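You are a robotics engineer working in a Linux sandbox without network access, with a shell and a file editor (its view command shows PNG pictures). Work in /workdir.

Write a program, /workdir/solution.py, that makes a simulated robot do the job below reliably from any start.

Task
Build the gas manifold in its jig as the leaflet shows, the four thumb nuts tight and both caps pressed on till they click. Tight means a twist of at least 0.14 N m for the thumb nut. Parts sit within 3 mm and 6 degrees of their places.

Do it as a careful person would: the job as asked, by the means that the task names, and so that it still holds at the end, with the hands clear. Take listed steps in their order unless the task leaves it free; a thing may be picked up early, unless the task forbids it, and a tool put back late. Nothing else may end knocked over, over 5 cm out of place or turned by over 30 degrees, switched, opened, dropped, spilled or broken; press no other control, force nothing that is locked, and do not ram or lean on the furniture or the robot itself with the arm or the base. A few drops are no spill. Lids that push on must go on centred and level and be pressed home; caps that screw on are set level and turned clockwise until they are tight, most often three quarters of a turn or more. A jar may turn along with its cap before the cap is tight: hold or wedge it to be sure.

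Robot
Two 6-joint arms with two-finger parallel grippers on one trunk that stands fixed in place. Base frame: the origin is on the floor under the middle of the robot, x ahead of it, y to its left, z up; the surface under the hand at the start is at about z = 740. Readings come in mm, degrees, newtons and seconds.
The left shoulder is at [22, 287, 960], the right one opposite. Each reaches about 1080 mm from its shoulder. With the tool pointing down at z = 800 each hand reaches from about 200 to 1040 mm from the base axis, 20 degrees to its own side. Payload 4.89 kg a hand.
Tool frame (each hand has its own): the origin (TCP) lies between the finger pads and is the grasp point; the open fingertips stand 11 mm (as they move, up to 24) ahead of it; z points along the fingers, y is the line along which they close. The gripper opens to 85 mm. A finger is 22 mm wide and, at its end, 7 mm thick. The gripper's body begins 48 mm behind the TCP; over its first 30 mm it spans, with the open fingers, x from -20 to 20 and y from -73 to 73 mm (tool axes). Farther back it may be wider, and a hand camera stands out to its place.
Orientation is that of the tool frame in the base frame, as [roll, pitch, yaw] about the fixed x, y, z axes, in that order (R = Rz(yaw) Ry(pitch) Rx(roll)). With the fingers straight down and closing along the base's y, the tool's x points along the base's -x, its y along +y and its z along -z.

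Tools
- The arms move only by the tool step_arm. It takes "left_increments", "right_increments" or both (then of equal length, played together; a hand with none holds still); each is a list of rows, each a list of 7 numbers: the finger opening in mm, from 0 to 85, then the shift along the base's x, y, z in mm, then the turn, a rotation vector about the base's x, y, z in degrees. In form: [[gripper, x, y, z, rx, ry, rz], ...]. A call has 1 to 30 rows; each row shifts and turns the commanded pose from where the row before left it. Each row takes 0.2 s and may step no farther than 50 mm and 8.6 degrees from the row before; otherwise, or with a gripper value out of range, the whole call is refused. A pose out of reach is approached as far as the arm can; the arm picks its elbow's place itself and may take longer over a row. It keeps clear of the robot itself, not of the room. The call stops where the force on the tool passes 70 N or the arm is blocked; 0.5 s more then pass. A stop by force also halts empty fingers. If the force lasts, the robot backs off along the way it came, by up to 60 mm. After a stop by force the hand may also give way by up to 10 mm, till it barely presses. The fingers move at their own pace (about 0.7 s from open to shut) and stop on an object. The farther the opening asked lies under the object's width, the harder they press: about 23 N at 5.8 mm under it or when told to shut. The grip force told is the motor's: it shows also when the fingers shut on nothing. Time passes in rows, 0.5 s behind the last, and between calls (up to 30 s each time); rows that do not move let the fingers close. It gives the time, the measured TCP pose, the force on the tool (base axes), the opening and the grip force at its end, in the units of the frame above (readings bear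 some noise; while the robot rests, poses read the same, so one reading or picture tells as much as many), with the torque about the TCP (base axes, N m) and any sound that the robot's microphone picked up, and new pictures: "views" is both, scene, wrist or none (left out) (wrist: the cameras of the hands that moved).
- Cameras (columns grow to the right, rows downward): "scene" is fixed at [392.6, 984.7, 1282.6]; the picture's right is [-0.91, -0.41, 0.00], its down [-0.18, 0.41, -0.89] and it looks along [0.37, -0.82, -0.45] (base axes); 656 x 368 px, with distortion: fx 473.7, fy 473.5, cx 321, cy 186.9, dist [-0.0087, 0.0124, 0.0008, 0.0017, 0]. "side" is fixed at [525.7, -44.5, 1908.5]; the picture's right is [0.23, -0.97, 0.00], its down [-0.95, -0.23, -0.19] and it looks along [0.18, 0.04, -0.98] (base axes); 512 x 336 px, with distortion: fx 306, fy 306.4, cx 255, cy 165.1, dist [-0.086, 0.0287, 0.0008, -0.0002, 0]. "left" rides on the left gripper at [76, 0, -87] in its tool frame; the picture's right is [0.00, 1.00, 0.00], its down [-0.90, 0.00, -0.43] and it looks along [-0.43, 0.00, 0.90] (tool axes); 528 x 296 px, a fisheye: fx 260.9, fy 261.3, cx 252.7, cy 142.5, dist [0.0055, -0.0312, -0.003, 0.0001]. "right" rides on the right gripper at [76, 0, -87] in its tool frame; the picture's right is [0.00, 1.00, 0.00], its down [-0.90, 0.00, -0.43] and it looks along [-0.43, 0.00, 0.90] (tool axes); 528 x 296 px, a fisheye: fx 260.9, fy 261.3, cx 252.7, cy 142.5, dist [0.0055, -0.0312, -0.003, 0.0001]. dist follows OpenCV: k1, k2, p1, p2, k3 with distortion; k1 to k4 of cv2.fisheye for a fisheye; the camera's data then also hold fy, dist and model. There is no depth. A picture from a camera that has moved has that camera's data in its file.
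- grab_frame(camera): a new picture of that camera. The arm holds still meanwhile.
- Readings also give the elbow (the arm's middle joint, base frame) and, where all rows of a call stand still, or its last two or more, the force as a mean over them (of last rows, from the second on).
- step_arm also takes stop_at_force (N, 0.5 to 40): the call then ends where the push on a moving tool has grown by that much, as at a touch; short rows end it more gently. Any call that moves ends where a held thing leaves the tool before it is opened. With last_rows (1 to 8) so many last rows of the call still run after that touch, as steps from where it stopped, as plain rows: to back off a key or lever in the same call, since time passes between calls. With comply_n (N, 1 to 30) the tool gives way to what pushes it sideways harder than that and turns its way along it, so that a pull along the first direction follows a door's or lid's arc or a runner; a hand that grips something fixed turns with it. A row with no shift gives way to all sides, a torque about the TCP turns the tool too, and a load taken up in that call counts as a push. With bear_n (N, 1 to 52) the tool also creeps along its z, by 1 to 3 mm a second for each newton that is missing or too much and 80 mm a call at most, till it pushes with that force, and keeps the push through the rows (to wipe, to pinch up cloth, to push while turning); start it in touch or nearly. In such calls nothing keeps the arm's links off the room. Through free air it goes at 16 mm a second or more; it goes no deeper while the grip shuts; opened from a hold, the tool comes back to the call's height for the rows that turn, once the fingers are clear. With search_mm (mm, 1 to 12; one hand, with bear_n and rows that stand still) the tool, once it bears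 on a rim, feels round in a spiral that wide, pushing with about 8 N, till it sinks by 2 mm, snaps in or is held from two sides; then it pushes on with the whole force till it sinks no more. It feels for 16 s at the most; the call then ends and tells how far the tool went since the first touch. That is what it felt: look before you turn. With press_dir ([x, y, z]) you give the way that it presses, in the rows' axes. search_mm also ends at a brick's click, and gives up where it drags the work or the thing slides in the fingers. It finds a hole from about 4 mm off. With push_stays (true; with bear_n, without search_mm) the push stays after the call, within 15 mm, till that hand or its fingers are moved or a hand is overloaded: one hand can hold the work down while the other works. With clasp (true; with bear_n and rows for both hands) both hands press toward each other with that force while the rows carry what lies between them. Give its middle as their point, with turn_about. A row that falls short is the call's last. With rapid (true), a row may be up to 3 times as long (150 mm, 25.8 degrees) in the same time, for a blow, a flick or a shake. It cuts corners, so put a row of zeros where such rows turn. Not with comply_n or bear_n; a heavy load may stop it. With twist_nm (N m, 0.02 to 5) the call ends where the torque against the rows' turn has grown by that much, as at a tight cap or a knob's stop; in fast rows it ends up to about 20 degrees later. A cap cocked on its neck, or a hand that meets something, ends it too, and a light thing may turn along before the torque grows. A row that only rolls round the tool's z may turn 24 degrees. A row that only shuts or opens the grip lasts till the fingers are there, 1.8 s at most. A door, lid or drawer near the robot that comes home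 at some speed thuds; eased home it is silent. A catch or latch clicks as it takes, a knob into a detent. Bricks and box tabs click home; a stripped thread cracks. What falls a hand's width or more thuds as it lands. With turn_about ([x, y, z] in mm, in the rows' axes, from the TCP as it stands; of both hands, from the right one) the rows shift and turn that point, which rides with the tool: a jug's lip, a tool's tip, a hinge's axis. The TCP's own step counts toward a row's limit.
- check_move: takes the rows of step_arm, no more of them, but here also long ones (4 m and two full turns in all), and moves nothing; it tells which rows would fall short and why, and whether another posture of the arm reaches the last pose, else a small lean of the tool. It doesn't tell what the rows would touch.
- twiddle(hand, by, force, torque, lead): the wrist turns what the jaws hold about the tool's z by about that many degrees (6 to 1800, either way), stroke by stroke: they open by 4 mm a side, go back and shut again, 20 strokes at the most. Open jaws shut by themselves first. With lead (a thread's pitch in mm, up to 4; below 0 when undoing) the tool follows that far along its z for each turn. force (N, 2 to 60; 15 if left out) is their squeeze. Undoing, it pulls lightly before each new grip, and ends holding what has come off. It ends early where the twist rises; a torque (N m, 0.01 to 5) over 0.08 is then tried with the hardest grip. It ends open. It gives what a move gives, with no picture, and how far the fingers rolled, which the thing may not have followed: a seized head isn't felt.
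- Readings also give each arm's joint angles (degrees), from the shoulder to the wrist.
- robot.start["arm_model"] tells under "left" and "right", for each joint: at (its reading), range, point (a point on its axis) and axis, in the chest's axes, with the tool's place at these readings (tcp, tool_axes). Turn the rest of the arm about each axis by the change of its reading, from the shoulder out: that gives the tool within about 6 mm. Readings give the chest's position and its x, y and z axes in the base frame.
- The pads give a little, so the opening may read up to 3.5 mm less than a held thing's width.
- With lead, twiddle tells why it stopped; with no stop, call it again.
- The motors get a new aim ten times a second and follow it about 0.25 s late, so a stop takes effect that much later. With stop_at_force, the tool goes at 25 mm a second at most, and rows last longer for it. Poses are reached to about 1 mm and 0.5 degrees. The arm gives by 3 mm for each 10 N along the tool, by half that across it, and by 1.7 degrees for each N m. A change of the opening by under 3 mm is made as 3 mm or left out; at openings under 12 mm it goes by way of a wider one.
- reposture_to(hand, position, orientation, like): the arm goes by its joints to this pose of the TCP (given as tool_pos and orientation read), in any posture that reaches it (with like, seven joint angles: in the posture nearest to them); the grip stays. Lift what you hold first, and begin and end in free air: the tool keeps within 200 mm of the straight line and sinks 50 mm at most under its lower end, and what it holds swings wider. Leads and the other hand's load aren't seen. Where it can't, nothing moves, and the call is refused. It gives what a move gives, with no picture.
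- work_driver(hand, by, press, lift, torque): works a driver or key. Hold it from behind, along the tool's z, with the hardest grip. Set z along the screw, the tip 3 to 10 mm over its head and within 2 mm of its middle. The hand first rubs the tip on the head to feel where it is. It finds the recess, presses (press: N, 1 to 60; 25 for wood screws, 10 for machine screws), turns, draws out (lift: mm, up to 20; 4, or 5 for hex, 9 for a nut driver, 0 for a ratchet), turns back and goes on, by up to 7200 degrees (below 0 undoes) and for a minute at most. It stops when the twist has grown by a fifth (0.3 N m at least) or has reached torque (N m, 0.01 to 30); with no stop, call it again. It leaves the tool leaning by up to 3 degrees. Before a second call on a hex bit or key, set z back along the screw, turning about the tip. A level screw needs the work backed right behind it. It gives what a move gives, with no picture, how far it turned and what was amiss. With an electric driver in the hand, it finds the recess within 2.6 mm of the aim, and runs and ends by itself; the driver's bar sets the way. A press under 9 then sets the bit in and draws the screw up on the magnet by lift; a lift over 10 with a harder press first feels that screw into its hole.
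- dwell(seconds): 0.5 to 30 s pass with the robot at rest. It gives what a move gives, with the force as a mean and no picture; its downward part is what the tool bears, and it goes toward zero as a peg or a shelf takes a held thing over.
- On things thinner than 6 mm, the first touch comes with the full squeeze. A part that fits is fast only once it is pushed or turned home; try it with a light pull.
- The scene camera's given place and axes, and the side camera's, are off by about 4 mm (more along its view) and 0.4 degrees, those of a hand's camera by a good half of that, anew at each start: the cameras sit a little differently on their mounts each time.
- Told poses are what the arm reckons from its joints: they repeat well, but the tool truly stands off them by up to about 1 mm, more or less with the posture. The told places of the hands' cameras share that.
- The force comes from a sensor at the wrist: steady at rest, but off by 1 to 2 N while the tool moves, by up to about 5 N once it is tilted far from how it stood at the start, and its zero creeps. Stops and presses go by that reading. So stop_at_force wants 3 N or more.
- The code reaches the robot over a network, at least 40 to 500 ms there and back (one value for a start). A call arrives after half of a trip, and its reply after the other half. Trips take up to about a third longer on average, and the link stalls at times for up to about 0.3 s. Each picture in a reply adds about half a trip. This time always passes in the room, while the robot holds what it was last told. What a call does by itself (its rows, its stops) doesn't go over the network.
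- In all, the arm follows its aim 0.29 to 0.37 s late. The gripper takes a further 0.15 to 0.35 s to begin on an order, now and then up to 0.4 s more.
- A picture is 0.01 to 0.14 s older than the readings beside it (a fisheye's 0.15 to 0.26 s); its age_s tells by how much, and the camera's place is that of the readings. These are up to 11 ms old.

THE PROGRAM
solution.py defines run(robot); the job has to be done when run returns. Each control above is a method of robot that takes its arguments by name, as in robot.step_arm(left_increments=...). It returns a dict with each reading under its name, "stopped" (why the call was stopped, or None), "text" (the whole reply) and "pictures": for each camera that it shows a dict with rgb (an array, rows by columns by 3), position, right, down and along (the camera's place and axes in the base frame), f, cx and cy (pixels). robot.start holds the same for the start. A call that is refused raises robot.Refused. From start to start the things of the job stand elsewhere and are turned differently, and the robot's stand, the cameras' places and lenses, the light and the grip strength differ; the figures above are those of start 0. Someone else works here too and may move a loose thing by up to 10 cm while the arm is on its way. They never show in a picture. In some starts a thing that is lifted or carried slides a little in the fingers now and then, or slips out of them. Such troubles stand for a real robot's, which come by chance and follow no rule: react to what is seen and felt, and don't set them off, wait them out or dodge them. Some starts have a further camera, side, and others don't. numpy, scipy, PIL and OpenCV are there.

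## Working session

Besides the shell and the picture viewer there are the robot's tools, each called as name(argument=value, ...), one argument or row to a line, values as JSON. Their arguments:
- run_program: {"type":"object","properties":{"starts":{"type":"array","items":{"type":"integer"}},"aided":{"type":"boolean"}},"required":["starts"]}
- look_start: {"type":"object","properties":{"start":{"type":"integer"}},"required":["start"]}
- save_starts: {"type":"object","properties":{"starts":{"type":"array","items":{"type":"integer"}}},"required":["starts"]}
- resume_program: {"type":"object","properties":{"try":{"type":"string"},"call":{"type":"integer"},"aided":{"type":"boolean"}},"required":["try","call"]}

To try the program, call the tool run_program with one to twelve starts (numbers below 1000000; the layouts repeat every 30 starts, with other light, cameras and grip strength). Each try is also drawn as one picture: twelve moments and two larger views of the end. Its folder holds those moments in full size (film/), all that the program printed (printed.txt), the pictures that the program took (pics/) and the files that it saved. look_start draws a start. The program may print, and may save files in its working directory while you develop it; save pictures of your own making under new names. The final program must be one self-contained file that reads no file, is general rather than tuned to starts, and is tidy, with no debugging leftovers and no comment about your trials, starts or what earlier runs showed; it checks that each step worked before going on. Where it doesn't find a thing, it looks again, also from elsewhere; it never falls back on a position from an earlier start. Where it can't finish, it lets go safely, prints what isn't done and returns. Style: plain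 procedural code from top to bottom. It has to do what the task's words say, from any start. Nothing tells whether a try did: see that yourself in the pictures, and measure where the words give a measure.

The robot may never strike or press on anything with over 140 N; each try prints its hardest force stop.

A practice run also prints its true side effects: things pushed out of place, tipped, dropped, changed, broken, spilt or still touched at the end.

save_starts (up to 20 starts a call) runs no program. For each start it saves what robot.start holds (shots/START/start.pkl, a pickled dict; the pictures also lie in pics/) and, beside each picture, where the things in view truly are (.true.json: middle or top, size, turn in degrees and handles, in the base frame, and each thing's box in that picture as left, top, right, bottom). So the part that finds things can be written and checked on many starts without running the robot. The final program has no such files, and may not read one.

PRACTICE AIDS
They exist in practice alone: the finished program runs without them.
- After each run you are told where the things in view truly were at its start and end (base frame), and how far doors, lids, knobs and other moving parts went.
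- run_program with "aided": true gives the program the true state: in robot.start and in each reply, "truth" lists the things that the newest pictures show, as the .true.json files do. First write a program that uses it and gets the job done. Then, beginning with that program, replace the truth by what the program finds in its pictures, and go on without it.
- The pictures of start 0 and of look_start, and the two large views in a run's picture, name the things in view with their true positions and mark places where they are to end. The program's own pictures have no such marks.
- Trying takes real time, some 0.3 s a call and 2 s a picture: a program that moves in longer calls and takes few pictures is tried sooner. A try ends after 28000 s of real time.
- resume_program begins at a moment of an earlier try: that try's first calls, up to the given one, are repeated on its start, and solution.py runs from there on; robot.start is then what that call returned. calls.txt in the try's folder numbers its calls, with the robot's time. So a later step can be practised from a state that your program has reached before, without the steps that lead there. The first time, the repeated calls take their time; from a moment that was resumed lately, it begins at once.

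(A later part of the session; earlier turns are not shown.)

```bash
cd /workdir; cat tmp/kt.log | grep -v "^     " | grep -c inspect; grep -E "FAIL|LOOP|Trace" tmp/kt.log; cat tmp/rt.log | cut -c1-170; for s in 3 10; do echo == $s; grep -vE "descend|hover|grasp opening|step_arm" runs/025_start$s/log.txt | awk '/DROP \(.seal., '$([ $s = 3 ] && echo 2 || echo 0)'/{f=1} f' | cut -c1-230 | head -70; done
```

```text
30
1 rest 1 [906. 107.] [51. 46.] x [-0.2  1. ] z [-1.  -0.2] ok rR1(36,36) R0(24,44) rR0(24,24) D(10,10) cpu 4
valve j {0: '8/8', 1: '8/8', 2: '8/8'}
valve y {0: '8/8', 1: '8/8', 2: '8/8'}
0 rest 3 [849. 126.] [45. 13.] x [-0.9 -0.5] z [-0.  0.] ok rR2(12,12) R1(0,44) R0(51,45) D(20,20) cpu 10
1 rest 3 [808. 228.] [-48. 166.] x [-0.6 -0.8] z [-0.  0.] ok rR2(0,0) R1(35,9) R0(51,45) D(10,10) cpu 9
1 rest 3 [905.  -5.] [ 49. -67.] x [ 0. -1.] z [-0. -0.] ok rR2(12,12) R1(35,9) R0(51,45) D(0,0) cpu 8
2 rest 3 [767.   9.] [-38.  -3.] x [-0.4 -0.9] z [-0.  0.] FAIL KeyError('saddle')  cpu 2
3 rest 3 [755. 269.] [-50. 157.] x [-0.5  0.9] z [0. 0.] ok rR2(24,24) R1(35,9) R0(51,45) D(0,0) cpu 20
saddle j {0: '8/8', 1: '8/8', 2: '8/8', 3: '7/8'}
1 rest 3 [ 848. -257.] [  -8. -319.] x [ 0.2 -1. ] z [-0. -0.] ok rR2(24,24) R1(35,9) R0(51,45) D(0,0) cpu 7
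saddle y {0: '8/8', 1: '8/8', 2: '8/8', 3: '8/8'}
0 rest 2 [829. 112.] [24. -0.] x [-0.4  0.9] z [0. 0.] FAIL KeyError('nut')  cpu 1
1 rest 0 [887. -23.] [ 32. -85.] x [-0.2  0.1] z [-0.9  0.3] FAIL KeyError('nut')  cpu 1
nut j {0: '7/8', 1: '8/8', 2: '7/8', 3: '8/8'}
nut y {0: '8/8', 1: '8/8', 2: '8/8', 3: '8/8'}
2 rest 0 [756. -83.] [-49. -95.] x [-0.5 -0.8] z [-0.  0.] ok S(w85,[-42. -24.]) D(0,0) cpu 9
seal j {0: '8/8', 1: '8/8'}
seal y {0: '8/8', 1: '8/8'}
== 3
[696 c369 p79] DROP ('seal', 2) (-48, -95) [756.3  16.9 778.8]
[697 c370 p79] ## injected
[699 c371 p79] search seal 0 [756.3  16.9 778.8]
[717 c379 p82]   found seal [758.   8. 754.] tilt 0 s0.75 true-est [0.9 0.9 0. ] tilt 0 shown 1.00
[717 c379 p82] search seal 1 None
[754 c404 p94]   found pipe [929. 210. 773.] tilt 0 s0.73 true-est [ 0.   1.2 -0.2] tilt 0 shown 1.00
[754 c404 p94]   found seal [798. 253. 754.] tilt 0 s0.84 true-est [ 0.3 -0.3 -0. ] tilt 0 shown 0.99
[754 c404 p94]   found test point cap [869. 444. 748.] tilt 0 s0.77 shown 1.00
[754 c404 p94]   found inlet cap [829. 538. 749.] tilt 0 s0.91 shown 1.00
[754 c404 p94]   found nut [675. -57. 749.] tilt 78 s0.85 true-est [-0.4  0.5  0.1] tilt 78 shown 1.00
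[754 c404 p94]   found saddle [ 669. -337.  751.] tilt 0 s0.83 true-est [0.8 0.1 0.6] tilt 0 shown 1.00
[754 c404 p94]   found saddle [ 671. -143.  751.] tilt 0 s0.84 true-est [ 0.4 -0.6  0.5] tilt 0 shown 1.00
[754 c404 p94]   found saddle [ 740. -245.  751.] tilt 0 s0.85 true-est [ 0.2 -0.   0.6] tilt 0 shown 1.00
[754 c404 p94]   found saddle [ 749. -352.  751.] tilt 0 s0.83 true-est [1.1 0.6 0.6] tilt 0 shown 1.00
[754 c404 p94]   found nut [ 781. -434.  749.] tilt 78 s0.84 true-est [ 1.6 -0.6  0.1] tilt 77 shown 1.00
[754 c404 p94]   found nut [ 972. -255.  749.] tilt 78 s0.82 shown 1.00
[754 c404 p94]   found nut [1030. -227.  749.] tilt 78 s0.81 true-est [2.4 0.  0.1] tilt 78 shown 1.00
[754 c404 p94] things 18 False
[754 c404 p94] plan sweep 9.6 seal [798. 253. 754.] tilt 0 s0.84 true-est [ 0.3 -0.3 -0. ] tilt 0 | l [819. 223. 775.] tilt 0 cam 0.0 yaw -0 45 [-88.    0.1   0. ]
[776 c410 p96]   found seal [798. 253. 754.] tilt 0 s0.90 true-est [-0.1 -0.4  0.1] tilt 0 shown 1.00
[776 c410 p96]   found seal [758.   6. 754.] tilt 0 s0.77 true-est [0.8 2.6 0. ] tilt 0 shown 0.99
[776 c410 p96] plan sweep 8.6 seal [798. 253. 754.] tilt 0 s0.90 true-est [-0.1 -0.4  0.1] tilt 0 | l [819. 223. 775.] tilt 0 cam 0.0 yaw -0 45 [-88.    0.1   0. ]
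[797 c418 p96] search seal 0 [711.  253.8 751.9]
[811 c425 p99]   found seal [748. 261. 754.] tilt 0 s0.88 true-est [0.7 0.1 0. ] tilt 0 shown 1.00
[811 c425 p99] plan direct 4.1 seal [748. 261. 754.] tilt 0 s0.88 true-est [0.7 0.1 0. ] tilt 0 | l [748. 261. 777.] tilt 0 cam 0.0 yaw 0 -> l [804.  75. 803.] tilt 0 cam -0.0 yaw -15
[818 c429 p101]   found seal [749. 261. 754.] tilt 0 s0.89 true-est [0.5 0.2 0.1] tilt 0 shown 1.00
[818 c429 p101] plan direct 3.1 seal [749. 261. 754.] tilt 0 s0.89 true-est [0.5 0.2 0.1] tilt 0 | l [749. 261. 777.] tilt 0 cam -0.0 yaw -0 -> l [804.  75. 803.] tilt 0 cam -0.0 yaw -15
[844 c446 p103]   seated True seal [804.  75. 780.] tilt 0 s0.89 true-est [-0.4 -0.6  0. ] tilt 0
[844 c446 p103] ## seal at -38 mm: done
[844 c446 p103] plan: none for seal ['seal [758.   6. 754.] tilt 0 s0.77 true-est [0.8 2.6 0. ] tilt 0']
[844 c446 p103] search seal 0 None
[858 c452 p106]   found seal [758.   8. 754.] tilt 0 s0.76 true-est [0.8 0.9 0.1] tilt 0 shown 1.00
[858 c452 p106] plan: none for seal ['seal [758.   8. 754.] tilt 0 s0.76 true-est [0.8 0.9 0.1] tilt 0']
[858 c452 p106] search seal 1 None
[896 c477 p118]   found pipe [928. 210. 773.] tilt 0 s0.70 true-est [ 0.5  1.  -0.2] tilt 0 shown 0.94
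[896 c477 p118]   found seal [758.   8. 754.] tilt 0 s0.56 true-est [ 0.9  0.9 -0. ] tilt 0 shown 0.99
[896 c477 p118]   found test point cap [868. 444. 748.] tilt 0 s0.72 shown 0.99
[896 c477 p118]   found inlet cap [828. 538. 749.] tilt 0 s0.90 shown 1.00
[896 c477 p118]   found saddle [ 739. -245.  751.] tilt 0 s0.87 true-est [ 0.8 -0.5  0.5] tilt 0 shown 1.00
[896 c477 p118]   found saddle [ 749. -351.  751.] tilt 0 s0.85 true-est [ 1.4 -0.   0.5] tilt 0 shown 1.00
[896 c477 p118]   found nut [ 781. -434.  749.] tilt 78 s0.84 true-est [ 1.8 -0.6  0.1] tilt 77 shown 1.00
[896 c477 p118]   found nut [675. -57. 749.] tilt 78 s0.82 true-est [-0.   0.5  0.1] tilt 78 shown 1.00
[896 c477 p118]   found saddle [ 669. -337.  751.] tilt 0 s0.81 true-est [ 1.3 -0.5  0.6] tilt 0 shown 1.00
[896 c477 p118]   found saddle [ 670. -144.  751.] tilt 0 s0.83 true-est [ 1.3 -0.2  0.6] tilt 0 shown 1.00
[896 c477 p118]   found nut [ 970. -256.  749.] tilt 78 s0.76 shown 1.00
[896 c477 p118]   found nut [1029. -227.  749.] tilt 78 s0.77 true-est [ 3.1 -0.2  0. ] tilt 78 shown 1.00
[896 c477 p118] things 19 True
[896 c477 p118] plan: none for seal ['seal [758.   8. 754.] tilt 0 s0.56 true-est [ 0.9  0.9 -0. ] tilt 0']
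[896 c477 p118] search seal 2 None
[923 c484 p121]   found seal [758.   8. 754.] tilt 0 s0.76 true-est [0.8 0.9 0.1] tilt 0 shown 1.00
[923 c484 p121] plan: none for seal ['seal [758.   8. 754.] tilt 0 s0.76 true-est [0.8 0.9 0.1] tilt 0']
[923 c484 p121] search seal 3 None
[961 c509 p133]   found pipe [929. 210. 773.] tilt 0 s0.73 true-est [-0.1  1.  -0.1] tilt 0 shown 1.00
[961 c509 p133]   found test point cap [869. 444. 748.] tilt 0 s0.77 shown 1.00
[961 c509 p133]   found inlet cap [828. 537. 749.] tilt 0 s0.91 shown 1.00
[961 c509 p133]   found nut [ 782. -435.  749.] tilt 78 s0.86 true-est [1.3 0.  0.1] tilt 77 shown 1.00
[961 c509 p133]   found saddle [ 670. -144.  751.] tilt 0 s0.82 true-est [ 0.9 -0.1  0.7] tilt 0 shown 1.00
[961 c509 p133]   found saddle [ 669. -337.  751.] tilt 0 s0.84 true-est [ 1.  -0.2  0.6] tilt 0 shown 1.00
[961 c509 p133]   found nut [675. -57. 749.] tilt 78 s0.83 true-est [-0.2  0.7  0.1] tilt 78 shown 1.00
[961 c509 p133]   found saddle [ 740. -244.  752.] tilt 0 s0.84 true-est [ 0.5 -0.5  0.5] tilt 0 shown 1.00
[961 c509 p133]   found saddle [ 749. -352.  751.] tilt 0 s0.85 true-est [1.2 0.7 0.7] tilt 0 shown 1.00
[961 c509 p133]   found nut [ 972. -255.  749.] tilt 78 s0.83 shown 1.00
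[961 c509 p133]   found nut [1030. -227.  749.] tilt 78 s0.82 true-est [ 2.3  0.3 -0. ] tilt 78 shown 1.00
[961 c509 p133] things 18 False
[961 c509 p133] plan: none for seal []
[961 c509 p133] search seal 4 None
[1011 c535 p145]   found pipe [929. 210. 773.] tilt 0 s0.73 true-est [ 0.3  0.9 -0.1] tilt 0 shown 1.00
[1011 c535 p145]   found seal [758.   8. 754.] tilt 0 s0.82 true-est [1.  0.7 0. ] tilt 0 shown 0.99
[1011 c535 p145]   found test point cap [869. 444. 748.] tilt 0 s0.75 shown 0.99
[1011 c535 p145]   found inlet cap [829. 538. 749.] tilt 0 s0.90 shown 1.00
== 10
[430 c222 p48] DROP ('seal', 0) (-6, 140) [849.5 252.2 788.9]
[432 c223 p48] ## injected
[434 c224 p48] search seal 0 [849.5 252.2 788.8]
[448 c231 p51]   found seal [848. 254. 759.] tilt 90 s0.79 true-est [ 0.4  0.1 -0.9] tilt 90 shown 0.99
[448 c231 p51] plan direct 6.2 seal [ 864. -206.  764.] tilt 0 s0.87 | l [ 859. -201.  785.] tilt 32 cam 0.5 yaw -45 -> l [849. 225. 801.] tilt 32 cam 0.5 yaw -0
[455 c235 p53]   found seal [ 865. -206.  764.] tilt 0 s0.88 true-est [-0.8  0.8  0.1] tilt 0 shown 1.00
[455 c235 p53] plan direct 5.3 seal [ 865. -206.  764.] tilt 0 s0.88 true-est [-0.8  0.8  0.1] tilt 0 | l [ 861. -202.  785.] tilt 32 cam 0.5 yaw -45 -> l [849. 225. 801.] tilt 32 cam 0.5 yaw -0
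[492 c259 p55]   seated True seal [855. 225. 780.] tilt 0 s0.88 true-est [-1.1  0.5  0. ] tilt 0
[492 c259 p55] ## seal at 112 mm: done
[492 c259 p55] plan direct 4.4 seal [ 864. -286.  764.] tilt 0 s0.83 | r [ 863. -283.  786.] tilt 24 cam 0.4 yaw -75 -> r [852. 150. 802.] tilt 24 cam 0.4 yaw -0
[502 c264 p57]   found seal [ 864. -286.  764.] tilt 0 s0.89 true-est [0.1 1.  0.1] tilt 0 shown 1.00
[502 c264 p57] plan direct 3.8 seal [ 864. -286.  764.] tilt 0 s0.89 true-est [0.1 1.  0.1] tilt 0 | r [ 864. -283.  786.] tilt 24 cam 0.4 yaw -90 -> r [852. 150. 802.] tilt 24 cam 0.4 yaw -0
[524 c276 p57] DROP ('seal', 1) (-20, -140) [834.5 -28.  789.8]
[526 c277 p57] ## injected
[527 c278 p57] search seal 0 [834.5 -28.  789.8]
[540 c284 p60]   found seal [833. -29. 754.] tilt 0 s0.87 true-est [ 0.2 -0.1 -0. ] tilt 0 shown 1.00
[540 c284 p60] plan direct 4.4 seal [ 864. -246.  764.] tilt 0 s0.85 true-est [0.3 0.7 0. ] tilt 0 | r [ 863. -243.  786.] tilt 24 cam 0.4 yaw -75 -> r [852. 150. 802.] tilt 24 cam 0.4 yaw -0
[551 c289 p62]   found seal [ 865. -246.  764.] tilt 0 s0.90 true-est [-0.6  1.2  0.1] tilt 0 shown 1.00
[551 c289 p62] plan direct 4.9 seal [ 865. -246.  764.] tilt 0 s0.90 true-est [-0.6  1.2  0.1] tilt 0 | r [ 864. -243.  786.] tilt 24 cam 0.4 yaw -75 -> r [852. 150. 802.] tilt 24 cam 0.4 yaw -0
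[588 c311 p64]   seated True seal [855. 150. 780.] tilt 0 s0.90 true-est [-1.1  1.5  0. ] tilt 0
[588 c311 p64] ## seal at 38 mm: done
[588 c311 p64] plan sweep 9.6 seal [833. -29. 754.] tilt 0 s0.87 true-est [ 0.2 -0.1 -0. ] tilt 0 | r [854. -65. 771.] tilt 0 cam 0.0 yaw -0 65 [-72.   0.   0.]
[598 c315 p66]   found seal [834. -28. 754.] tilt 0 s0.80 true-est [-1.1 -0.6  0. ] tilt 0 shown 0.79
[598 c315 p66] plan sweep 9.9 seal [834. -28. 754.] tilt 0 s0.80 true-est [-1.1 -0.6  0. ] tilt 0 | r [855. -68. 771.] tilt 0 cam 0.0 yaw -0 65 [-72.   0.   0.]
[616 c324 p66] search seal 0 [821.9 -28.  752. ]
[630 c331 p69]   found seal [828. -26. 754.] tilt 0 s0.89 true-est [-0.3 -0.5 -0. ] tilt 0 shown 1.00
[630 c331 p69] plan sweep 9.4 seal [828. -26. 754.] tilt 0 s0.89 true-est [-0.3 -0.5 -0. ] tilt 0 | l [849.  10. 771.] tilt 0 cam 0.0 yaw -0 65 [-64.   0.   0.]
[646 c337 p71]   found seal [829. -26. 754.] tilt 0 s0.88 true-est [-1.1 -0.   0. ] tilt 0 shown 0.97
[646 c337 p71] plan sweep 8.6 seal [829. -26. 754.] tilt 0 s0.88 true-est [-1.1 -0.   0. ] tilt 0 | l [850.   0. 775.] tilt 0 cam 0.0 yaw -0 45 [-64.   0.   0.]
[670 c349 p71] search seal 0 [765.5 -25.7 752. ]
[689 c357 p74]   found seal [778. -26. 742.] tilt 0 s0.90 true-est [-0.7 -0.5 -0. ] tilt 180 shown 1.00
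[689 c357 p74] plan direct 5.6 seal [778. -26. 742.] tilt 0 s0.90 true-est [-0.7 -0.5 -0. ] tilt 180 | l [778. -26. 765.] tilt 0 cam 0.0 yaw -0 -> l [855.  75. 803.] tilt 0 cam -0.0 yaw -15
[700 c362 p76]   found seal [779. -26. 742.] tilt 0 s0.91 true-est [-1.6 -0.4 -0. ] tilt 180 shown 1.00
[700 c362 p76] search seal 0 [847.3 251.9 758.9]
[714 c369 p79]   found seal [847. 254. 759.] tilt 90 s0.79 true-est [ 0.6 -0.1 -0.9] tilt 90 shown 0.99
[714 c369 p79] plan relay 8.4 seal [779. -26. 742.] tilt 0 s0.91 true-est [-1.6 -0.4 -0. ] tilt 180 | r [776. -26. 766.] tilt 0 cam 0.0 yaw 0 -> r [736.  -1. 766.] tilt 0 cam 0.0 yaw 30
[730 c374 p81]   found seal [778. -25. 742.] tilt 0 s0.93 true-est [-1.5 -0.6  0. ] tilt 180 shown 1.00
[730 c374 p81] search seal 0 [847.9 256.  758.9]
[748 c382 p84]   found seal [848. 254. 759.] tilt 90 s0.79 true-est [ 0.5 -0.  -1. ] tilt 90 shown 0.99
[748 c382 p84] plan direct 5.6 seal [778. -25. 742.] tilt 0 s0.93 true-est [-1.5 -0.6  0. ] tilt 180 | l [778. -25. 765.] tilt 0 cam 0.0 yaw 0 -> l [855.  75. 803.] tilt 0 cam -0.0 yaw -15
[755 c386 p86]   found seal [778. -26. 742.] tilt 0 s0.91 true-est [-1.2 -0.2 -0. ] tilt 180 shown 1.00
[755 c386 p86] search seal 0 [847.1 252.1 759. ]
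[770 c393 p89]   found seal [847. 254. 759.] tilt 90 s0.79 true-est [ 0.6 -0.  -1. ] tilt 90 shown 0.99
[770 c393 p89] plan direct 5.6 seal [778. -26. 742.] tilt 0 s0.91 true-est [-1.2 -0.2 -0. ] tilt 180 | l [778. -26. 765.] tilt 0 cam 0.0 yaw -0 -> l [855.  75. 803.] tilt 0 cam -0.0 yaw -15
[777 c397 p91]   found seal [778. -26. 742.] tilt 0 s0.91 true-est [-1.5 -0.1 -0. ] tilt 180 shown 1.00
[777 c397 p91] search seal 0 [846.9 252.1 759. ]
[791 c404 p94]   found seal [847. 254. 759.] tilt 90 s0.79 true-est [ 0.6 -0.  -0.9] tilt 90 shown 0.99
[791 c404 p94] plan direct 5.6 seal [778. -26. 742.] tilt 0 s0.91 true-est [-1.5 -0.1 -0. ] tilt 180 | l [778. -26. 765.] tilt 0 cam 0.0 yaw -0 -> l [855.  75. 803.] tilt 0 cam -0.0 yaw -15
[798 c408 p96]   found seal [778. -26. 742.] tilt 0 s0.91 true-est [-1.2 -0.2 -0. ] tilt 180 shown 1.00
[798 c408 p96] search seal 0 [847.8 256.  758.9]
[812 c415 p99]   found seal [847. 254. 759.] tilt 90 s0.79 true-est [ 0.7 -0.  -1. ] tilt 90 shown 0.99
[812 c415 p99] plan direct 5.6 seal [778. -26. 742.] tilt 0 s0.91 true-est [-1.2 -0.2 -0. ] tilt 180 | l [778. -26. 765.] tilt 0 cam 0.0 yaw -0 -> l [855.  75. 803.] tilt 0 cam -0.0 yaw -15
[819 c419 p101]   found seal [778. -26. 742.] tilt 0 s0.91 true-est [-1.3 -0.1 -0. ] tilt 180 shown 1.00
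[819 c419 p101] search seal 0 [846.8 252.1 759. ]
[833 c426 p104]   found seal [847. 254. 759.] tilt 90 s0.77 true-est [ 0.9 -0.1 -0.9] tilt 90 shown 0.99
[833 c426 p104] plan direct 5.6 seal [778. -26. 742.] tilt 0 s0.91 true-est [-1.3 -0.1 -0. ] tilt 180 | l [778. -26. 765.] tilt 0 cam 0.0 yaw -0 -> l [855.  75. 803.] tilt 0 cam -0.0 yaw -15
[840 c430 p106]   found seal [778. -26. 742.] tilt 0 s0.90 true-est [-1.3 -0.2 -0.1] tilt 180 shown 1.00
[840 c430 p106] search seal 0 [846.6 252.2 758.9]
[854 c437 p109]   found seal [847. 254. 759.] tilt 90 s0.79 true-est [ 0.6 -0.1 -0.9] tilt 90 shown 0.99
[854 c437 p109] plan direct 5.6 seal [778. -26. 742.] tilt 0 s0.90 true-est [-1.3 -0.2 -0.1] tilt 180 | l [778. -26. 765.] tilt 0 cam 0.0 yaw -0 -> l [855.  75. 803.] tilt 0 cam -0.0 yaw -15
[861 c441 p111]   found seal [778. -26. 742.] tilt 0 s0.90 true-est [-1.5 -0.2 -0. ] tilt 180 shown 1.00
[861 c441 p111] search seal 0 [847.  252.1 758.9]
[876 c448 p114]   found seal [848. 254. 759.] tilt 90 s0.78 true-est [-0.   0.  -0.9] tilt 90 shown 0.99
[876 c448 p114] plan direct 5.6 seal [778. -26. 742.] tilt 0 s0.90 true-est [-1.5 -0.2 -0. ] tilt 180 | l [778. -26. 765.] tilt 0 cam 0.0 yaw -0 -> l [855.  75. 803.] tilt 0 cam -0.0 yaw -15
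[883 c452 p116]   found seal [778. -26. 742.] tilt 0 s0.91 true-est [-1.2 -0.2  0. ] tilt 180 shown 1.00
[883 c452 p116] search seal 0 [847.6 252.  758.9]
[897 c459 p119]   found seal [847. 254. 759.] tilt 90 s0.79 true-est [ 0.6  0.2 -1. ] tilt 90 shown 0.99
[897 c459 p119] plan direct 5.6 seal [778. -26. 742.] tilt 0 s0.91 true-est [-1.2 -0.2  0. ] tilt 180 | l [778. -26. 765.] tilt 0 cam 0.0 yaw -0 -> l [855.  75. 803.] tilt 0 cam -0.0 yaw -15
[904 c463 p121]   found seal [779. -26. 742.] tilt 0 s0.91 true-est [-1.6 -0.3 -0.1] tilt 180 shown 1.00
[904 c463 p121] search seal 0 [847.  251.9 759. ]
```

```bash
cd /workdir; for s in 21 26; do echo == $s; grep -vE "descend|hover|grasp opening|step_arm|found (pipe|test|inlet|nut|saddle)" runs/025_start$s/log.txt | awk '/DROP \(.seal., 0/{f=1} f' | cut -c1-200 | head -$([ $s = 21 ] && echo 120 || echo 75); done
```

```text
== 21
[588 c313 p68] DROP ('seal', 0) (-6, 140) [799.3 202.2 786.8]
[589 c314 p68] ## injected
[591 c315 p68] search seal 0 [799.3 202.2 787. ]
[610 c323 p71]   found seal [812. 198. 754.] tilt 0 s0.83 true-est [-0.9  1.9  2.9] tilt 145 shown 1.00
[610 c323 p71] plan direct 4.8 seal [ 815. -255.  764.] tilt 0 s0.84 true-est [-1.  -0.3  0. ] tilt 0 | r [ 812. -255.  786.] tilt 24 cam 0.4 yaw -0 -> r [802. 175. 802.] tilt 24 cam 0.4 yaw -0
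[627 c328 p73]   found seal [ 815. -255.  764.] tilt 0 s0.87 true-est [-1.5  0.3  0.1] tilt 0 shown 1.00
[627 c328 p73] plan direct 3.2 seal [ 815. -255.  764.] tilt 0 s0.87 true-est [-1.5  0.3  0.1] tilt 0 | r [ 815. -255.  786.] tilt 16 cam 0.3 yaw 15 -> r [805. 175. 802.] tilt 16 cam 0.3 yaw -0
[664 c352 p75]   seated True seal [805. 175. 780.] tilt 0 s0.87 true-est [-0.4  0.2  0. ] tilt 0
[664 c352 p75] ## seal at 112 mm: done
[664 c352 p75] plan direct 2.8 seal [ 815. -335.  764.] tilt 0 s0.83 | r [ 815. -335.  785.] tilt 0 cam 0.0 yaw 75 -> r [805. 100. 801.] tilt 0 cam -0.0 yaw 30
[670 c356 p77]   found seal [ 814. -335.  764.] tilt 0 s0.87 true-est [-0.4 -0.5  0. ] tilt 0 shown 1.00
[670 c356 p77] plan direct 1.1 seal [ 814. -335.  764.] tilt 0 s0.87 true-est [-0.4 -0.5  0. ] tilt 0 | r [ 814. -337.  785.] tilt 8 cam 0.1 yaw 75 -> r [803.  98. 801.] tilt 8 cam 0.1 yaw 30
[690 c368 p77] DROP ('seal', 1) (30, -237) [ 834.7 -175.1  756. ]
[691 c369 p77] ## injected
[693 c370 p77] search seal 0 [ 834.7 -175.1  756. ]
[705 c376 p80]   found seal [ 851. -183.  742.] tilt 0 s0.89 true-est [-0.2  0.  -0. ] tilt 0 shown 1.00
[705 c376 p80] plan direct 3.2 seal [ 815. -215.  764.] tilt 0 s0.83 true-est [-0.8 -0.1  0. ] tilt 0 | r [ 812. -215.  785.] tilt 8 cam 0.1 yaw -0 -> r [803.  98. 801.] tilt 8 cam 0.1 yaw 30
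[712 c380 p82]   found seal [ 815. -215.  764.] tilt 0 s0.88 true-est [-1.1  0.2  0.1] tilt 0 shown 1.00
[712 c380 p82] plan direct 2.2 seal [ 815. -215.  764.] tilt 0 s0.88 true-est [-1.1  0.2  0.1] tilt 0 | r [ 812. -215.  785.] tilt 8 cam 0.1 yaw -0 -> r [803.  98. 801.] tilt 8 cam 0.1 yaw 30
[747 c404 p84]   seated True seal [805. 100. 780.] tilt 0 s0.88 true-est [-0.3  0.2  0. ] tilt 0
[747 c404 p84] ## seal at 38 mm: done
[747 c404 p84] plan sweep 9.3 seal [812. 198. 754.] tilt 0 s0.83 true-est [-0.9  1.9  2.9] tilt 145 | l [791. 172. 775.] tilt 0 cam 0.0 yaw -0 45 [56.  -0.1  0. ]
[760 c410 p86]   found seal [813. 198. 754.] tilt 0 s0.84 true-est [-2.3  1.6  3. ] tilt 145 shown 0.99
[760 c410 p86] plan sweep 8.3 seal [813. 198. 754.] tilt 0 s0.84 true-est [-2.3  1.6  3. ] tilt 145 | l [792. 172. 775.] tilt 0 cam 0.0 yaw -0 45 [56.  -0.1  0. ]
[792 c421 p86] search seal 0 [868.5 198.6 752. ]
[806 c428 p89]   found seal [866. 200. 754.] tilt 0 s0.89 true-est [-0.6 -0.3  0. ] tilt 180 shown 1.00
[806 c428 p89] plan direct 3.5 seal [866. 200. 754.] tilt 0 s0.89 true-est [-0.6 -0.3  0. ] tilt 180 | l [866. 200. 777.] tilt 0 cam 0.0 yaw -105 -> l [805.  25. 803.] tilt 0 cam -0.0 yaw -15
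[830 c436 p89] DROP ('seal', 2) (44, -19) [849.   43.7 778.8]
[832 c437 p89] ## injected
[833 c438 p89] search seal 0 [849.   43.6 778.8]
[847 c445 p92]   found seal [836.  50. 754.] tilt 0 s0.87 true-est [0.5 0.5 0.1] tilt 0 shown 1.00
[847 c445 p92] plan sweep 6.3 seal [836.  50. 754.] tilt 0 s0.87 true-est [0.5 0.5 0.1] tilt 0 | l [816.  24. 775.] tilt 0 cam 0.0 yaw -0 45 [32. -0.  0.]
[859 c450 p94]   found seal [837.  50. 754.] tilt 0 s0.85 true-est [0.2 0.6 0. ] tilt 0 shown 1.00
[859 c450 p94] plan sweep 5.2 seal [837.  50. 754.] tilt 0 s0.85 true-est [0.2 0.6 0. ] tilt 0 | l [816.  24. 775.] tilt 0 cam 0.0 yaw -0 45 [56.  -0.1  0. ]
[885 c462 p94] search seal 0 [891.5  51.3 752. ]
[898 c469 p97]   found seal [873.  51. 747.] tilt 90 s0.74 true-est [ 0.1  0.8 -0.8] tilt 90 shown 0.99
[903 c472 p98]   seated True valve [798. 175. 772.] tilt 0 s0.88 true-est [-0.8  0.2  0. ] tilt 0
[906 c475 p99]   seated True valve [798. 100. 772.] tilt 0 s0.87 true-est [-0.7  0.2  0. ] tilt 0
[910 c478 p100]   seated False valve [798.  25. 772.] tilt 0 s0.88 true-est [-2.6 -0.8  5. ] tilt 8
[911 c480 p101]   seated False valve [798.  25. 772.] tilt 0 s0.88 true-est [-2.6 -0.8  5. ] tilt 8
[911 c480 p101] ## the valve at -38 mm is out of place
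[913 c482 p102]   seated True valve [797. -50. 772.] tilt 0 s0.86 true-est [-0.5  0.2  0. ] tilt 0
[918 c485 p103]   seated True seal [805. 175. 780.] tilt 0 s0.87 true-est [-0.4  0.2  0. ] tilt 0
[920 c487 p104]   seated True seal [805. 100. 780.] tilt 0 s0.88 true-est [-0.3  0.2  0. ] tilt 0
[920 c487 p104] search valve 0 [805.1  24.8 752. ]
[931 c493 p107]   found valve [795.  24. 772.] tilt 0 s0.66 true-est [-0.1  0.5  5.2] tilt 8 shown 1.00
[931 c493 p107] plan direct 1.0 valve [795.  24. 772.] tilt 0 s0.66 true-est [-0.1  0.5  5.2] tilt 8 | l [803.  24. 787.] tilt 0 cam -0.0 yaw 3 -> l [805.  25. 787.] tilt 0 cam -0.0 yaw -0
[940 c497 p109]   found valve [796.  24. 775.] tilt 9 s0.70 true-est [-0.8 -0.5  1.6] tilt 8 shown 0.99
[940 c497 p109] plan direct 0.3 valve [796.  24. 775.] tilt 9 s0.70 true-est [-0.8 -0.5  1.6] tilt 8 | l [802.  25. 789.] tilt 3 cam 0.0 yaw 3 -> l [802.  25. 787.] tilt 10 cam 0.2 yaw -0
[974 c521 p111]   seated True valve [798.  25. 772.] tilt 0 s0.70 true-est [-0.6  0.2  0. ] tilt 0
[974 c521 p111] ## valve at -38 mm: done
[974 c521 p111] search seal 1 None
[1011 c547 p123]   found seal [ 851. -183.  742.] tilt 0 s0.89 true-est [-0.3 -0.3  0. ] tilt 0 shown 0.99
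[1011 c547 p123] things 18 False
[1011 c547 p123] plan sweep 9.0 seal [ 851. -183.  742.] tilt 0 s0.89 true-est [-0.3 -0.3  0. ] tilt 0 | r [ 802. -179.  759.] tilt 0 cam 0.0 yaw 90 65 [56.  -0.1  0. ]
[1028 c551 p125]   found seal [ 849. -184.  747.] tilt 90 s0.81 true-est [ 1.7  0.9 -4.9] tilt 0 shown 1.00
[1028 c551 p125] plan relay 20.4 seal [ 849. -184.  747.] tilt 90 s0.81 true-est [ 1.7  0.9 -4.9] tilt 0 | r [ 849. -175.  768.] tilt 24 cam 0.4 yaw -90 -> r [883. -43. 768.] tilt 24 cam 0.4 yaw 16
[1041 c556 p127]   found seal [ 851. -184.  742.] tilt 0 s0.91 true-est [-0.3  1.1  0. ] tilt 0 shown 1.00
[1041 c556 p127] plan sweep 10.8 seal [ 851. -184.  742.] tilt 0 s0.91 true-est [-0.3  1.1  0. ] tilt 0 | r [ 802. -174.  762.] tilt 35 cam -0.6 yaw 90 65 [64.  -0.1  0. ]
[1053 c561 p129]   found seal [ 850. -183.  742.] tilt 0 s0.87 true-est [ 0.6 -0.2  0. ] tilt 0 shown 0.86
[1053 c561 p129] plan sweep 9.5 seal [ 850. -183.  742.] tilt 0 s0.87 true-est [ 0.6 -0.2  0. ] tilt 0 | r [ 863. -179.  763.] tilt 0 cam 0.0 yaw 90 45 [64.  -0.1  0. ]
[1072 c570 p129] plan: none for seal []
[1072 c570 p129] search seal 2 [ 866.9 -183.   740. ]
[1082 c576 p132]   found seal [ 859. -183.  742.] tilt 0 s0.90 true-est [-0.3 -0.2 -0. ] tilt 0 shown 1.00
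[1082 c576 p132]   found seal [873.  50. 747.] tilt 90 s0.61 true-est [-0.4  2.4 -0.9] tilt 90 shown 0.99
[1091 c580 p133]   seated True valve [798. 175. 772.] tilt 0 s0.88 true-est [-0.8  0.2  0. ] tilt 0
[1093 c582 p134]   seated True valve [798. 100. 772.] tilt 0 s0.87 true-est [-0.7  0.2  0. ] tilt 0
[1095 c584 p135]   seated True valve [798.  25. 772.] tilt 0 s0.70 true-est [-0.6  0.2  0. ] tilt 0
[1097 c586 p136]   seated True valve [797. -50. 772.] tilt 0 s0.86 true-est [-0.5  0.2  0. ] tilt 0
[1102 c589 p137]   seated True seal [805. 175. 780.] tilt 0 s0.87 true-est [-0.4  0.2  0. ] tilt 0
[1104 c591 p138]   seated True seal [805. 100. 780.] tilt 0 s0.88 true-est [-0.3  0.2  0. ] tilt 0
[1104 c591 p138] plan sweep 8.4 seal [ 859. -183.  742.] tilt 0 s0.90 true-est [-0.3 -0.2 -0. ] tilt 0 | r [ 800. -179.  752.] tilt 0 cam 0.0 yaw 90 85 [48.  -0.1  0. ]
[1116 c596 p140]   found seal [ 857. -184.  747.] tilt 90 s0.83 true-est [ 2.2  0.8 -4.9] tilt 0 shown 1.00
[1116 c596 p140] plan relay 22.1 seal [ 857. -184.  747.] tilt 90 s0.83 true-est [ 2.2  0.8 -4.9] tilt 0 | r [ 857. -174.  768.] tilt 24 cam 0.4 yaw -90 -> r [884. -44. 768.] tilt 24 cam 0.4 yaw 27
[1129 c601 p142]   found seal [ 859. -184.  742.] tilt 0 s0.90 true-est [-0.2  0.8 -0. ] tilt 0 shown 1.00
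[1129 c601 p142] plan sweep 9.7 seal [ 859. -184.  742.] tilt 0 s0.90 true-est [-0.2  0.8 -0. ] tilt 0 | r [ 810. -174.  762.] tilt 35 cam -0.6 yaw 90 65 [48.  -0.1  0. ]
[1139 c605 p144]   found seal [ 859. -182.  742.] tilt 0 s0.87 true-est [ 0.  -0.6  0. ] tilt 0 shown 0.80
[1139 c605 p144] plan sweep 8.4 seal [ 859. -182.  742.] tilt 0 s0.87 true-est [ 0.  -0.6  0. ] tilt 0 | r [ 800. -178.  752.] tilt 0 cam 0.0 yaw 90 85 [48.  -0.1  0. ]
[1164 c618 p144] search seal 0 [ 905.9 -182.7  740. ]
[1176 c625 p147]   found seal [ 863. -183.  742.] tilt 0 s0.88 true-est [-0.5 -0.3 -0.1] tilt 0 shown 1.00
[1176 c625 p147] plan sweep 7.9 seal [ 863. -183.  742.] tilt 0 s0.88 true-est [-0.5 -0.3 -0.1] tilt 0 | r [ 885. -179.  759.] tilt 0 cam 0.0 yaw -90 65 [48.  -0.1  0. ]
[1204 c638 p147] search seal 0 [ 910.  -182.   740.1]
[1214 c644 p150]   found seal [ 870. -183.  742.] tilt 0 s0.88 true-est [-0.7  0.2 -0.1] tilt 0 shown 1.00
[1214 c644 p150] plan sweep 7.4 seal [ 870. -183.  742.] tilt 0 s0.88 true-est [-0.7  0.2 -0.1] tilt 0 | r [ 892. -179.  759.] tilt 0 cam 0.0 yaw 90 65 [40.  -0.1  0. ]
[1232 c650 p150] search seal 0 [ 869.7 -183.2  740.1]
[1242 c656 p153]   found seal [ 870. -183.  742.] tilt 0 s0.88 true-est [-0.8  0.2  0. ] tilt 0 shown 1.00
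[1242 c656 p153] plan sweep 7.0 seal [ 870. -183.  742.] tilt 0 s0.88 true-est [-0.8  0.2  0. ] tilt 0 | r [ 882. -179.  763.] tilt 0 cam 0.0 yaw -90 45 [40.  -0.1  0. ]
[1269 c668 p153] search seal 0 [ 902.9 -182.8  740. ]
[1279 c674 p156]   found seal [ 883. -183.  742.] tilt 0 s0.87 true-est [-0.4  0.3  0. ] tilt 0 shown 1.00
[1279 c674 p156] plan sweep 6.0 seal [ 883. -183.  742.] tilt 0 s0.87 true-est [-0.4  0.3  0. ] tilt 0 | r [ 896. -179.  763.] tilt 0 cam 0.0 yaw 90 45 [24. -0.  0.]
[1305 c686 p156] search seal 0 [ 906.8 -182.9  740. ]
[1315 c692 p159]   found seal [ 899. -183.  742.] tilt 0 s0.90 true-est [-0.7  0.1  0. ] tilt 0 shown 1.00
[1315 c692 p159] plan direct 4.1 seal [ 899. -183.  742.] tilt 0 s0.90 true-est [-0.7  0.1  0. ] tilt 0 | r [ 899. -183.  765.] tilt 0 cam -0.0 yaw 30 -> r [805.  25. 803.] tilt 0 cam -0.0 yaw 15
[1322 c696 p161]   found seal [ 899. -183.  742.] tilt 0 s0.90 true-est [-1.1 -0.4  0.1] tilt 0 shown 1.00
[1322 c696 p161] plan direct 3.1 seal [ 899. -183.  742.] tilt 0 s0.90 true-est [-1.1 -0.4  0.1] tilt 0 | r [ 899. -183.  765.] tilt 0 cam -0.0 yaw 30 -> r [805.  25. 803.] tilt 0 cam -0.0 yaw 15
[1355 c719 p163]   seated True seal [805.  25. 780.] tilt 0 s0.90 true-est [-1.1  1.2  0. ] tilt 0
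[1355 c719 p163] ## seal at -38 mm: done
[1355 c719 p163] plan: none for seal ['seal [873.  50. 747.] tilt 90 s0.61 true-est [-0.4  2.4 -0.9] tilt 90']
[1355 c719 p163] search seal 0 None
[1396 c745 p175] things 18 False
[1396 c745 p175] search seal 1 None
[1442 c771 p187] things 18 False
[1442 c771 p187] plan: none for seal []
[1442 c771 p187] search seal 2 None
[1480 c784 p193]   found seal [876.  51. 744.] tilt 68 s0.59 true-est [-3.1  1.1  1.6] tilt 90 shown 0.99
[1492 c790 p196] plan relay 26.4 seal [876.  51. 744.] tilt 68 s0.59 | l [880.  51. 767.] tilt 7 cam 0.1 yaw -2 -> l [880.  -0. 766.] tilt 15 cam -0.3 yaw 180
[1500 c794 p198]   found seal [875.  52. 748.] tilt 63 s0.69 true-est [-2.5 -0.3 -1.8] tilt 90 shown 1.00
[1500 c794 p198] plan relay 28.3 seal [875.  52. 748.] tilt 63 s0.69 true-est [-2.5 -0.3 -1.8] tilt 90 | l [884.  52. 769.] tilt 3 cam -0.0 yaw -3 -> l [998.   4. 767.] tilt 32 cam 0.5 yaw -11
[1523 c803 p198] ## the fingers didn't get hold of the seal
[1529 c808 p199]   seated True valve [798. 175. 772.] tilt 0 s0.88 true-est [-0.8  0.2  0. ] tilt 0
[1532 c810 p200]   seated True valve [798. 100. 772.] tilt 0 s0.87 true-est [-0.7  0.2  0. ] tilt 0
[1534 c812 p201]   seated True valve [798.  25. 772.] tilt 0 s0.70 true-est [-0.6  0.2  0. ] tilt 0
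[1536 c814 p202]   seated True valve [797. -50. 772.] tilt 0 s0.86 true-est [-0.5  0.2  0. ] tilt 0
[1540 c817 p203]   seated True seal [805. 175. 780.] tilt 0 s0.87 true-est [-0.4  0.2  0. ] tilt 0
[1542 c819 p204]   seated True seal [805. 100. 780.] tilt 0 s0.88 true-est [-0.3  0.2  0. ] tilt 0
[1544 c821 p205]   seated True seal [805.  25. 780.] tilt 0 s0.90 true-est [-1.1  1.2  0. ] tilt 0
[1544 c821 p205] plan relay 30.9 seal [875.  52. 748.] tilt 63 s0.69 true-est [-2.5 -0.3 -1.8] tilt 90 | l [884.  52. 769.] tilt 3 cam -0.0 yaw -3 -> l [998.   4. 767.] tilt 32 cam 0.5 yaw -11
[1558 c825 p207] search seal 0 [873.7  52.3 746.9]
[1570 c831 p210]   found seal [873.  51. 747.] tilt 90 s0.73 true-est [-0.3  0.8 -0.8] tilt 90 shown 0.99
[1570 c831 p210] plan: none for seal ['seal [873.  51. 747.] tilt 90 s0.73 true-est [-0.3  0.8 -0.8] tilt 90']
== 26
[478 c255 p50] DROP ('seal', 0) (-6, 140) [848.8 202.2 788.8]
[479 c256 p50] ## injected
[481 c257 p50] search seal 0 [848.8 202.2 788.8]
[501 c265 p53]   found seal [845. 210. 754.] tilt 0 s0.79 true-est [-0.6 -3.8  5. ] tilt 114 shown 0.94
[501 c265 p53] plan direct 6.3 seal [ 864. -255.  764.] tilt 0 s0.84 true-est [ 0.1 -0.1 -0. ] tilt 0 | r [ 858. -255.  785.] tilt 32 cam 0.5 yaw 0 -> r [849. 175. 801.] tilt 32 cam 0.5 yaw 0
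[511 c270 p55]   found seal [ 865. -255.  764.] tilt 0 s0.88 true-est [-0.9 -0.4  0.1] tilt 0 shown 1.00
[511 c270 p55] plan direct 5.3 seal [ 865. -255.  764.] tilt 0 s0.88 true-est [-0.9 -0.4  0.1] tilt 0 | r [ 859. -255.  785.] tilt 32 cam 0.5 yaw -0 -> r [849. 175. 801.] tilt 32 cam 0.5 yaw 0
[547 c291 p57]   seated True seal [855. 175. 780.] tilt 0 s0.88 true-est [-0.   0.2  0. ] tilt 0
[547 c291 p57] ## seal at 112 mm: done
[547 c291 p57] plan direct 4.7 seal [ 864. -334.  764.] tilt 0 s0.84 | r [ 861. -334.  785.] tilt 8 cam 0.1 yaw -0 -> r [853.  98. 801.] tilt 8 cam 0.1 yaw 30
[554 c295 p59]   found seal [ 864. -334.  764.] tilt 0 s0.88 true-est [-0.4 -0.6  0.1] tilt 0 shown 1.00
[554 c295 p59] plan direct 3.7 seal [ 864. -334.  764.] tilt 0 s0.88 true-est [-0.4 -0.6  0.1] tilt 0 | r [ 861. -334.  785.] tilt 8 cam 0.1 yaw 0 -> r [853.  98. 801.] tilt 8 cam 0.1 yaw 30
[570 c303 p59] DROP ('seal', 1) (-20, -140) [835.4 -78.4 789.8]
[572 c304 p59] ## injected
[574 c305 p59] search seal 0 [835.4 -78.4 789.8]
[586 c311 p62]   found seal [852. -75. 754.] tilt 0 s0.87 true-est [-0.3 -1.  -0. ] tilt 180 shown 1.00
[586 c311 p62] search seal 1 None
[629 c337 p74]   found seal [ 864. -215.  764.] tilt 0 s0.85 true-est [-0.3 -0.2  0. ] tilt 0 shown 0.99
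[629 c337 p74]   found seal [845. 210. 754.] tilt 0 s0.72 true-est [-1.4 -3.9  5. ] tilt 114 shown 0.75
[629 c337 p74]   found seal [853. -75. 754.] tilt 0 s0.83 true-est [-0.5 -1.1  0. ] tilt 180 shown 0.99
[629 c337 p74] things 19 True
[629 c337 p74] plan direct 4.7 seal [ 864. -215.  764.] tilt 0 s0.85 true-est [-0.3 -0.2  0. ] tilt 0 | r [ 861. -215.  785.] tilt 8 cam 0.1 yaw -0 -> r [853.  98. 801.] tilt 8 cam 0.1 yaw 30
[643 c341 p76]   found seal [ 865. -215.  764.] tilt 0 s0.88 true-est [-0.7 -0.3  0.1] tilt 0 shown 1.00
[643 c341 p76] plan direct 3.7 seal [ 865. -215.  764.] tilt 0 s0.88 true-est [-0.7 -0.3  0.1] tilt 0 | r [ 862. -215.  785.] tilt 8 cam 0.1 yaw 0 -> r [853.  98. 801.] tilt 8 cam 0.1 yaw 30
[677 c361 p78]   seated True seal [855. 100. 780.] tilt 0 s0.88 true-est [-0.1  1.2  0. ] tilt 0
[677 c361 p78] ## seal at 38 mm: done
[677 c361 p78] plan: none for seal ['seal [845. 210. 754.] tilt 0 s0.72 true-est [-1.4 -3.9  5. ] tilt 114', 'seal [853. -75. 754.] tilt 0 s0.83 true-est [-0.5 -1.1  0. ] tilt 180']
[677 c361 p78] search seal 0 None
[699 c368 p81]   found seal [845. 210. 754.] tilt 0 s0.78 true-est [-0.7 -3.7  5. ] tilt 114 shown 0.87
[699 c368 p81] search seal 1 None
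[738 c393 p93]   found seal [852. -75. 754.] tilt 0 s0.81 true-est [-0.5 -0.8  0. ] tilt 180 shown 0.99
[738 c393 p93]   found seal [846. 211. 754.] tilt 0 s0.71 true-est [-2.  -4.6  5. ] tilt 114 shown 0.71
[738 c393 p93] things 19 True
[738 c393 p93] plan sweep 11.3 seal [852. -75. 754.] tilt 0 s0.81 true-est [-0.5 -0.8  0. ] tilt 180 | r [873. -49. 775.] tilt 0 cam 0.0 yaw 0 45 [-104.   -0.    0.]
[755 c398 p95]   found seal [853. -75. 754.] tilt 0 s0.90 true-est [-1.1 -0.9  0.1] tilt 180 shown 1.00
[755 c398 p95] plan sweep 8.0 seal [853. -75. 754.] tilt 0 s0.90 true-est [-1.1 -0.9  0.1] tilt 180 | r [874. -49. 775.] tilt 0 cam 0.0 yaw 0 45 [-88.  -0.   0.]
[782 c410 p95] search seal 0 [765.8 -74.6 751.9]
[796 c417 p98]   found seal [771. -81. 742.] tilt 0 s0.90 true-est [ 0.5 -0.1  0. ] tilt 0 shown 1.00
[796 c417 p98] plan direct 4.3 seal [771. -81. 742.] tilt 0 s0.90 true-est [ 0.5 -0.1  0. ] tilt 0 | l [771. -81. 765.] tilt 0 cam -0.0 yaw -15 -> l [855.  25. 803.] tilt 0 cam -0.0 yaw -15
[808 c422 p100]   found seal [771. -82. 742.] tilt 0 s0.91 true-est [0.2 0.7 0.1] tilt 0 shown 1.00
[808 c422 p100] plan direct 3.4 seal [771. -82. 742.] tilt 0 s0.91 true-est [0.2 0.7 0.1] tilt 0 | l [771. -82. 765.] tilt 0 cam -0.0 yaw -15 -> l [855.  25. 803.] tilt 0 cam -0.0 yaw -15
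[824 c430 p100] DROP ('seal', 2) (44, -19) [898.5  42.7 778.8]
[826 c431 p100] ## injected
[828 c432 p100] search seal 0 [898.5  42.8 778.9]
[842 c439 p103]   found seal [898.  44. 754.] tilt 0 s0.89 true-est [0.2 0.5 0. ] tilt 0 shown 1.00
[842 c439 p103] plan: none for seal ['seal [846. 211. 754.] tilt 0 s0.71 true-est [-2.  -4.6  5. ] tilt 114', 'seal [898.  44. 754.] tilt 0 s0.89 true-est [0.2 0.5 0. ] tilt 0']
[842 c439 p103] search seal 1 None
[884 c464 p115]   found seal [898.  43. 754.] tilt 0 s0.80 true-est [-0.  1.  0.] tilt 0 shown 0.99
[884 c464 p115]   found seal [845. 210. 754.] tilt 0 s0.78 true-est [-1.1 -3.8  5. ] tilt 114 shown 0.93
[884 c464 p115] things 19 True
[884 c464 p115] plan: none for seal ['seal [898.  43. 754.] tilt 0 s0.80 true-est [-0.  1.  0.] tilt 0', 'seal [845. 210. 754.] tilt 0 s0.78 true-est [-1.1 -3.8  5. ] tilt 114']
[884 c464 p115] search seal 2 None
[912 c471 p118]   found seal [845. 209. 754.] tilt 0 s0.78 true-est [-0.7 -3.5  5. ] tilt 114 shown 0.88
[912 c471 p118] plan: none for seal ['seal [898.  43. 754.] tilt 0 s0.80 true-est [-0.  1.  0.] tilt 0', 'seal [845. 209. 754.] tilt 0 s0.78 true-est [-0.7 -3.5  5. ] tilt 114']
[912 c471 p118] search seal 3 None
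[927 c477 p121]   found seal [898.  44. 754.] tilt 0 s0.88 true-est [0.1 0.4 0. ] tilt 0 shown 1.00
[927 c477 p121] plan: none for seal ['seal [845. 209. 754.] tilt 0 s0.78 true-est [-0.7 -3.5  5. ] tilt 114', 'seal [898.  44. 754.] tilt 0 s0.88 true-est [0.1 0.4 0. ] tilt 0']
[927 c477 p121] search seal 4 None
[969 c502 p133]   found seal [845. 210. 754.] tilt 0 s0.76 true-est [-0.8 -4.2  5. ] tilt 114 shown 0.88
[969 c502 p133]   found seal [898.  43. 754.] tilt 0 s0.82 true-est [0.3 0.7 0. ] tilt 0 shown 0.99
[969 c502 p133] things 19 True
[969 c502 p133] plan: none for seal ['seal [845. 210. 754.] tilt 0 s0.76 true-est [-0.8 -4.2  5. ] tilt 114', 'seal [898.  43. 754.] tilt 0 s0.82 true-est [0.3 0.7 0. ] tilt 0']
[969 c502 p133] search seal 5 None
[998 c509 p136]   found seal [844. 209. 754.] tilt 0 s0.76 true-est [-0.5 -3.4  5. ] tilt 114 shown 0.94
[998 c509 p136] plan: none for seal ['seal [898.  43. 754.] tilt 0 s0.82 true-est [0.3 0.7 0. ] tilt 0', 'seal [844. 209. 754.] tilt 0 s0.76 true-est [-0.5 -3.4  5. ] tilt 114']
[998 c509 p136] search seal 6 None
[1013 c515 p139]   found seal [898.  43. 754.] tilt 0 s0.87 true-est [0.  0.8 0. ] tilt 0 shown 1.00
[1013 c515 p139] plan: none for seal ['seal [844. 209. 754.] tilt 0 s0.76 true-est [-0.5 -3.4  5. ] tilt 114', 'seal [898.  43. 754.] tilt 0 s0.87 true-est [0.  0.8 0. ] tilt 0']
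[1013 c515 p139] search seal 7 None
[1055 c540 p151]   found seal [847. 210. 754.] tilt 0 s0.73 true-est [-2.6 -4.3  5. ] tilt 114 shown 0.88
[1055 c540 p151]   found seal [897.  44. 754.] tilt 0 s0.75 true-est [0.7 0.2 0. ] tilt 0 shown 0.99
[1055 c540 p151] things 19 True
[1055 c540 p151] plan: none for seal ['seal [847. 210. 754.] tilt 0 s0.73 true-est [-2.6 -4.3  5. ] tilt 114', 'seal [897.  44. 754.] tilt 0 s0.75 true-est [0.7 0.2 0. ] tilt 0']
[1055 c540 p151] search seal 8 None
[1083 c547 p154]   found seal [844. 207. 759.] tilt 90 s0.74 true-est [-0.3 -0.6  0.1] tilt 114 shown 0.99
```

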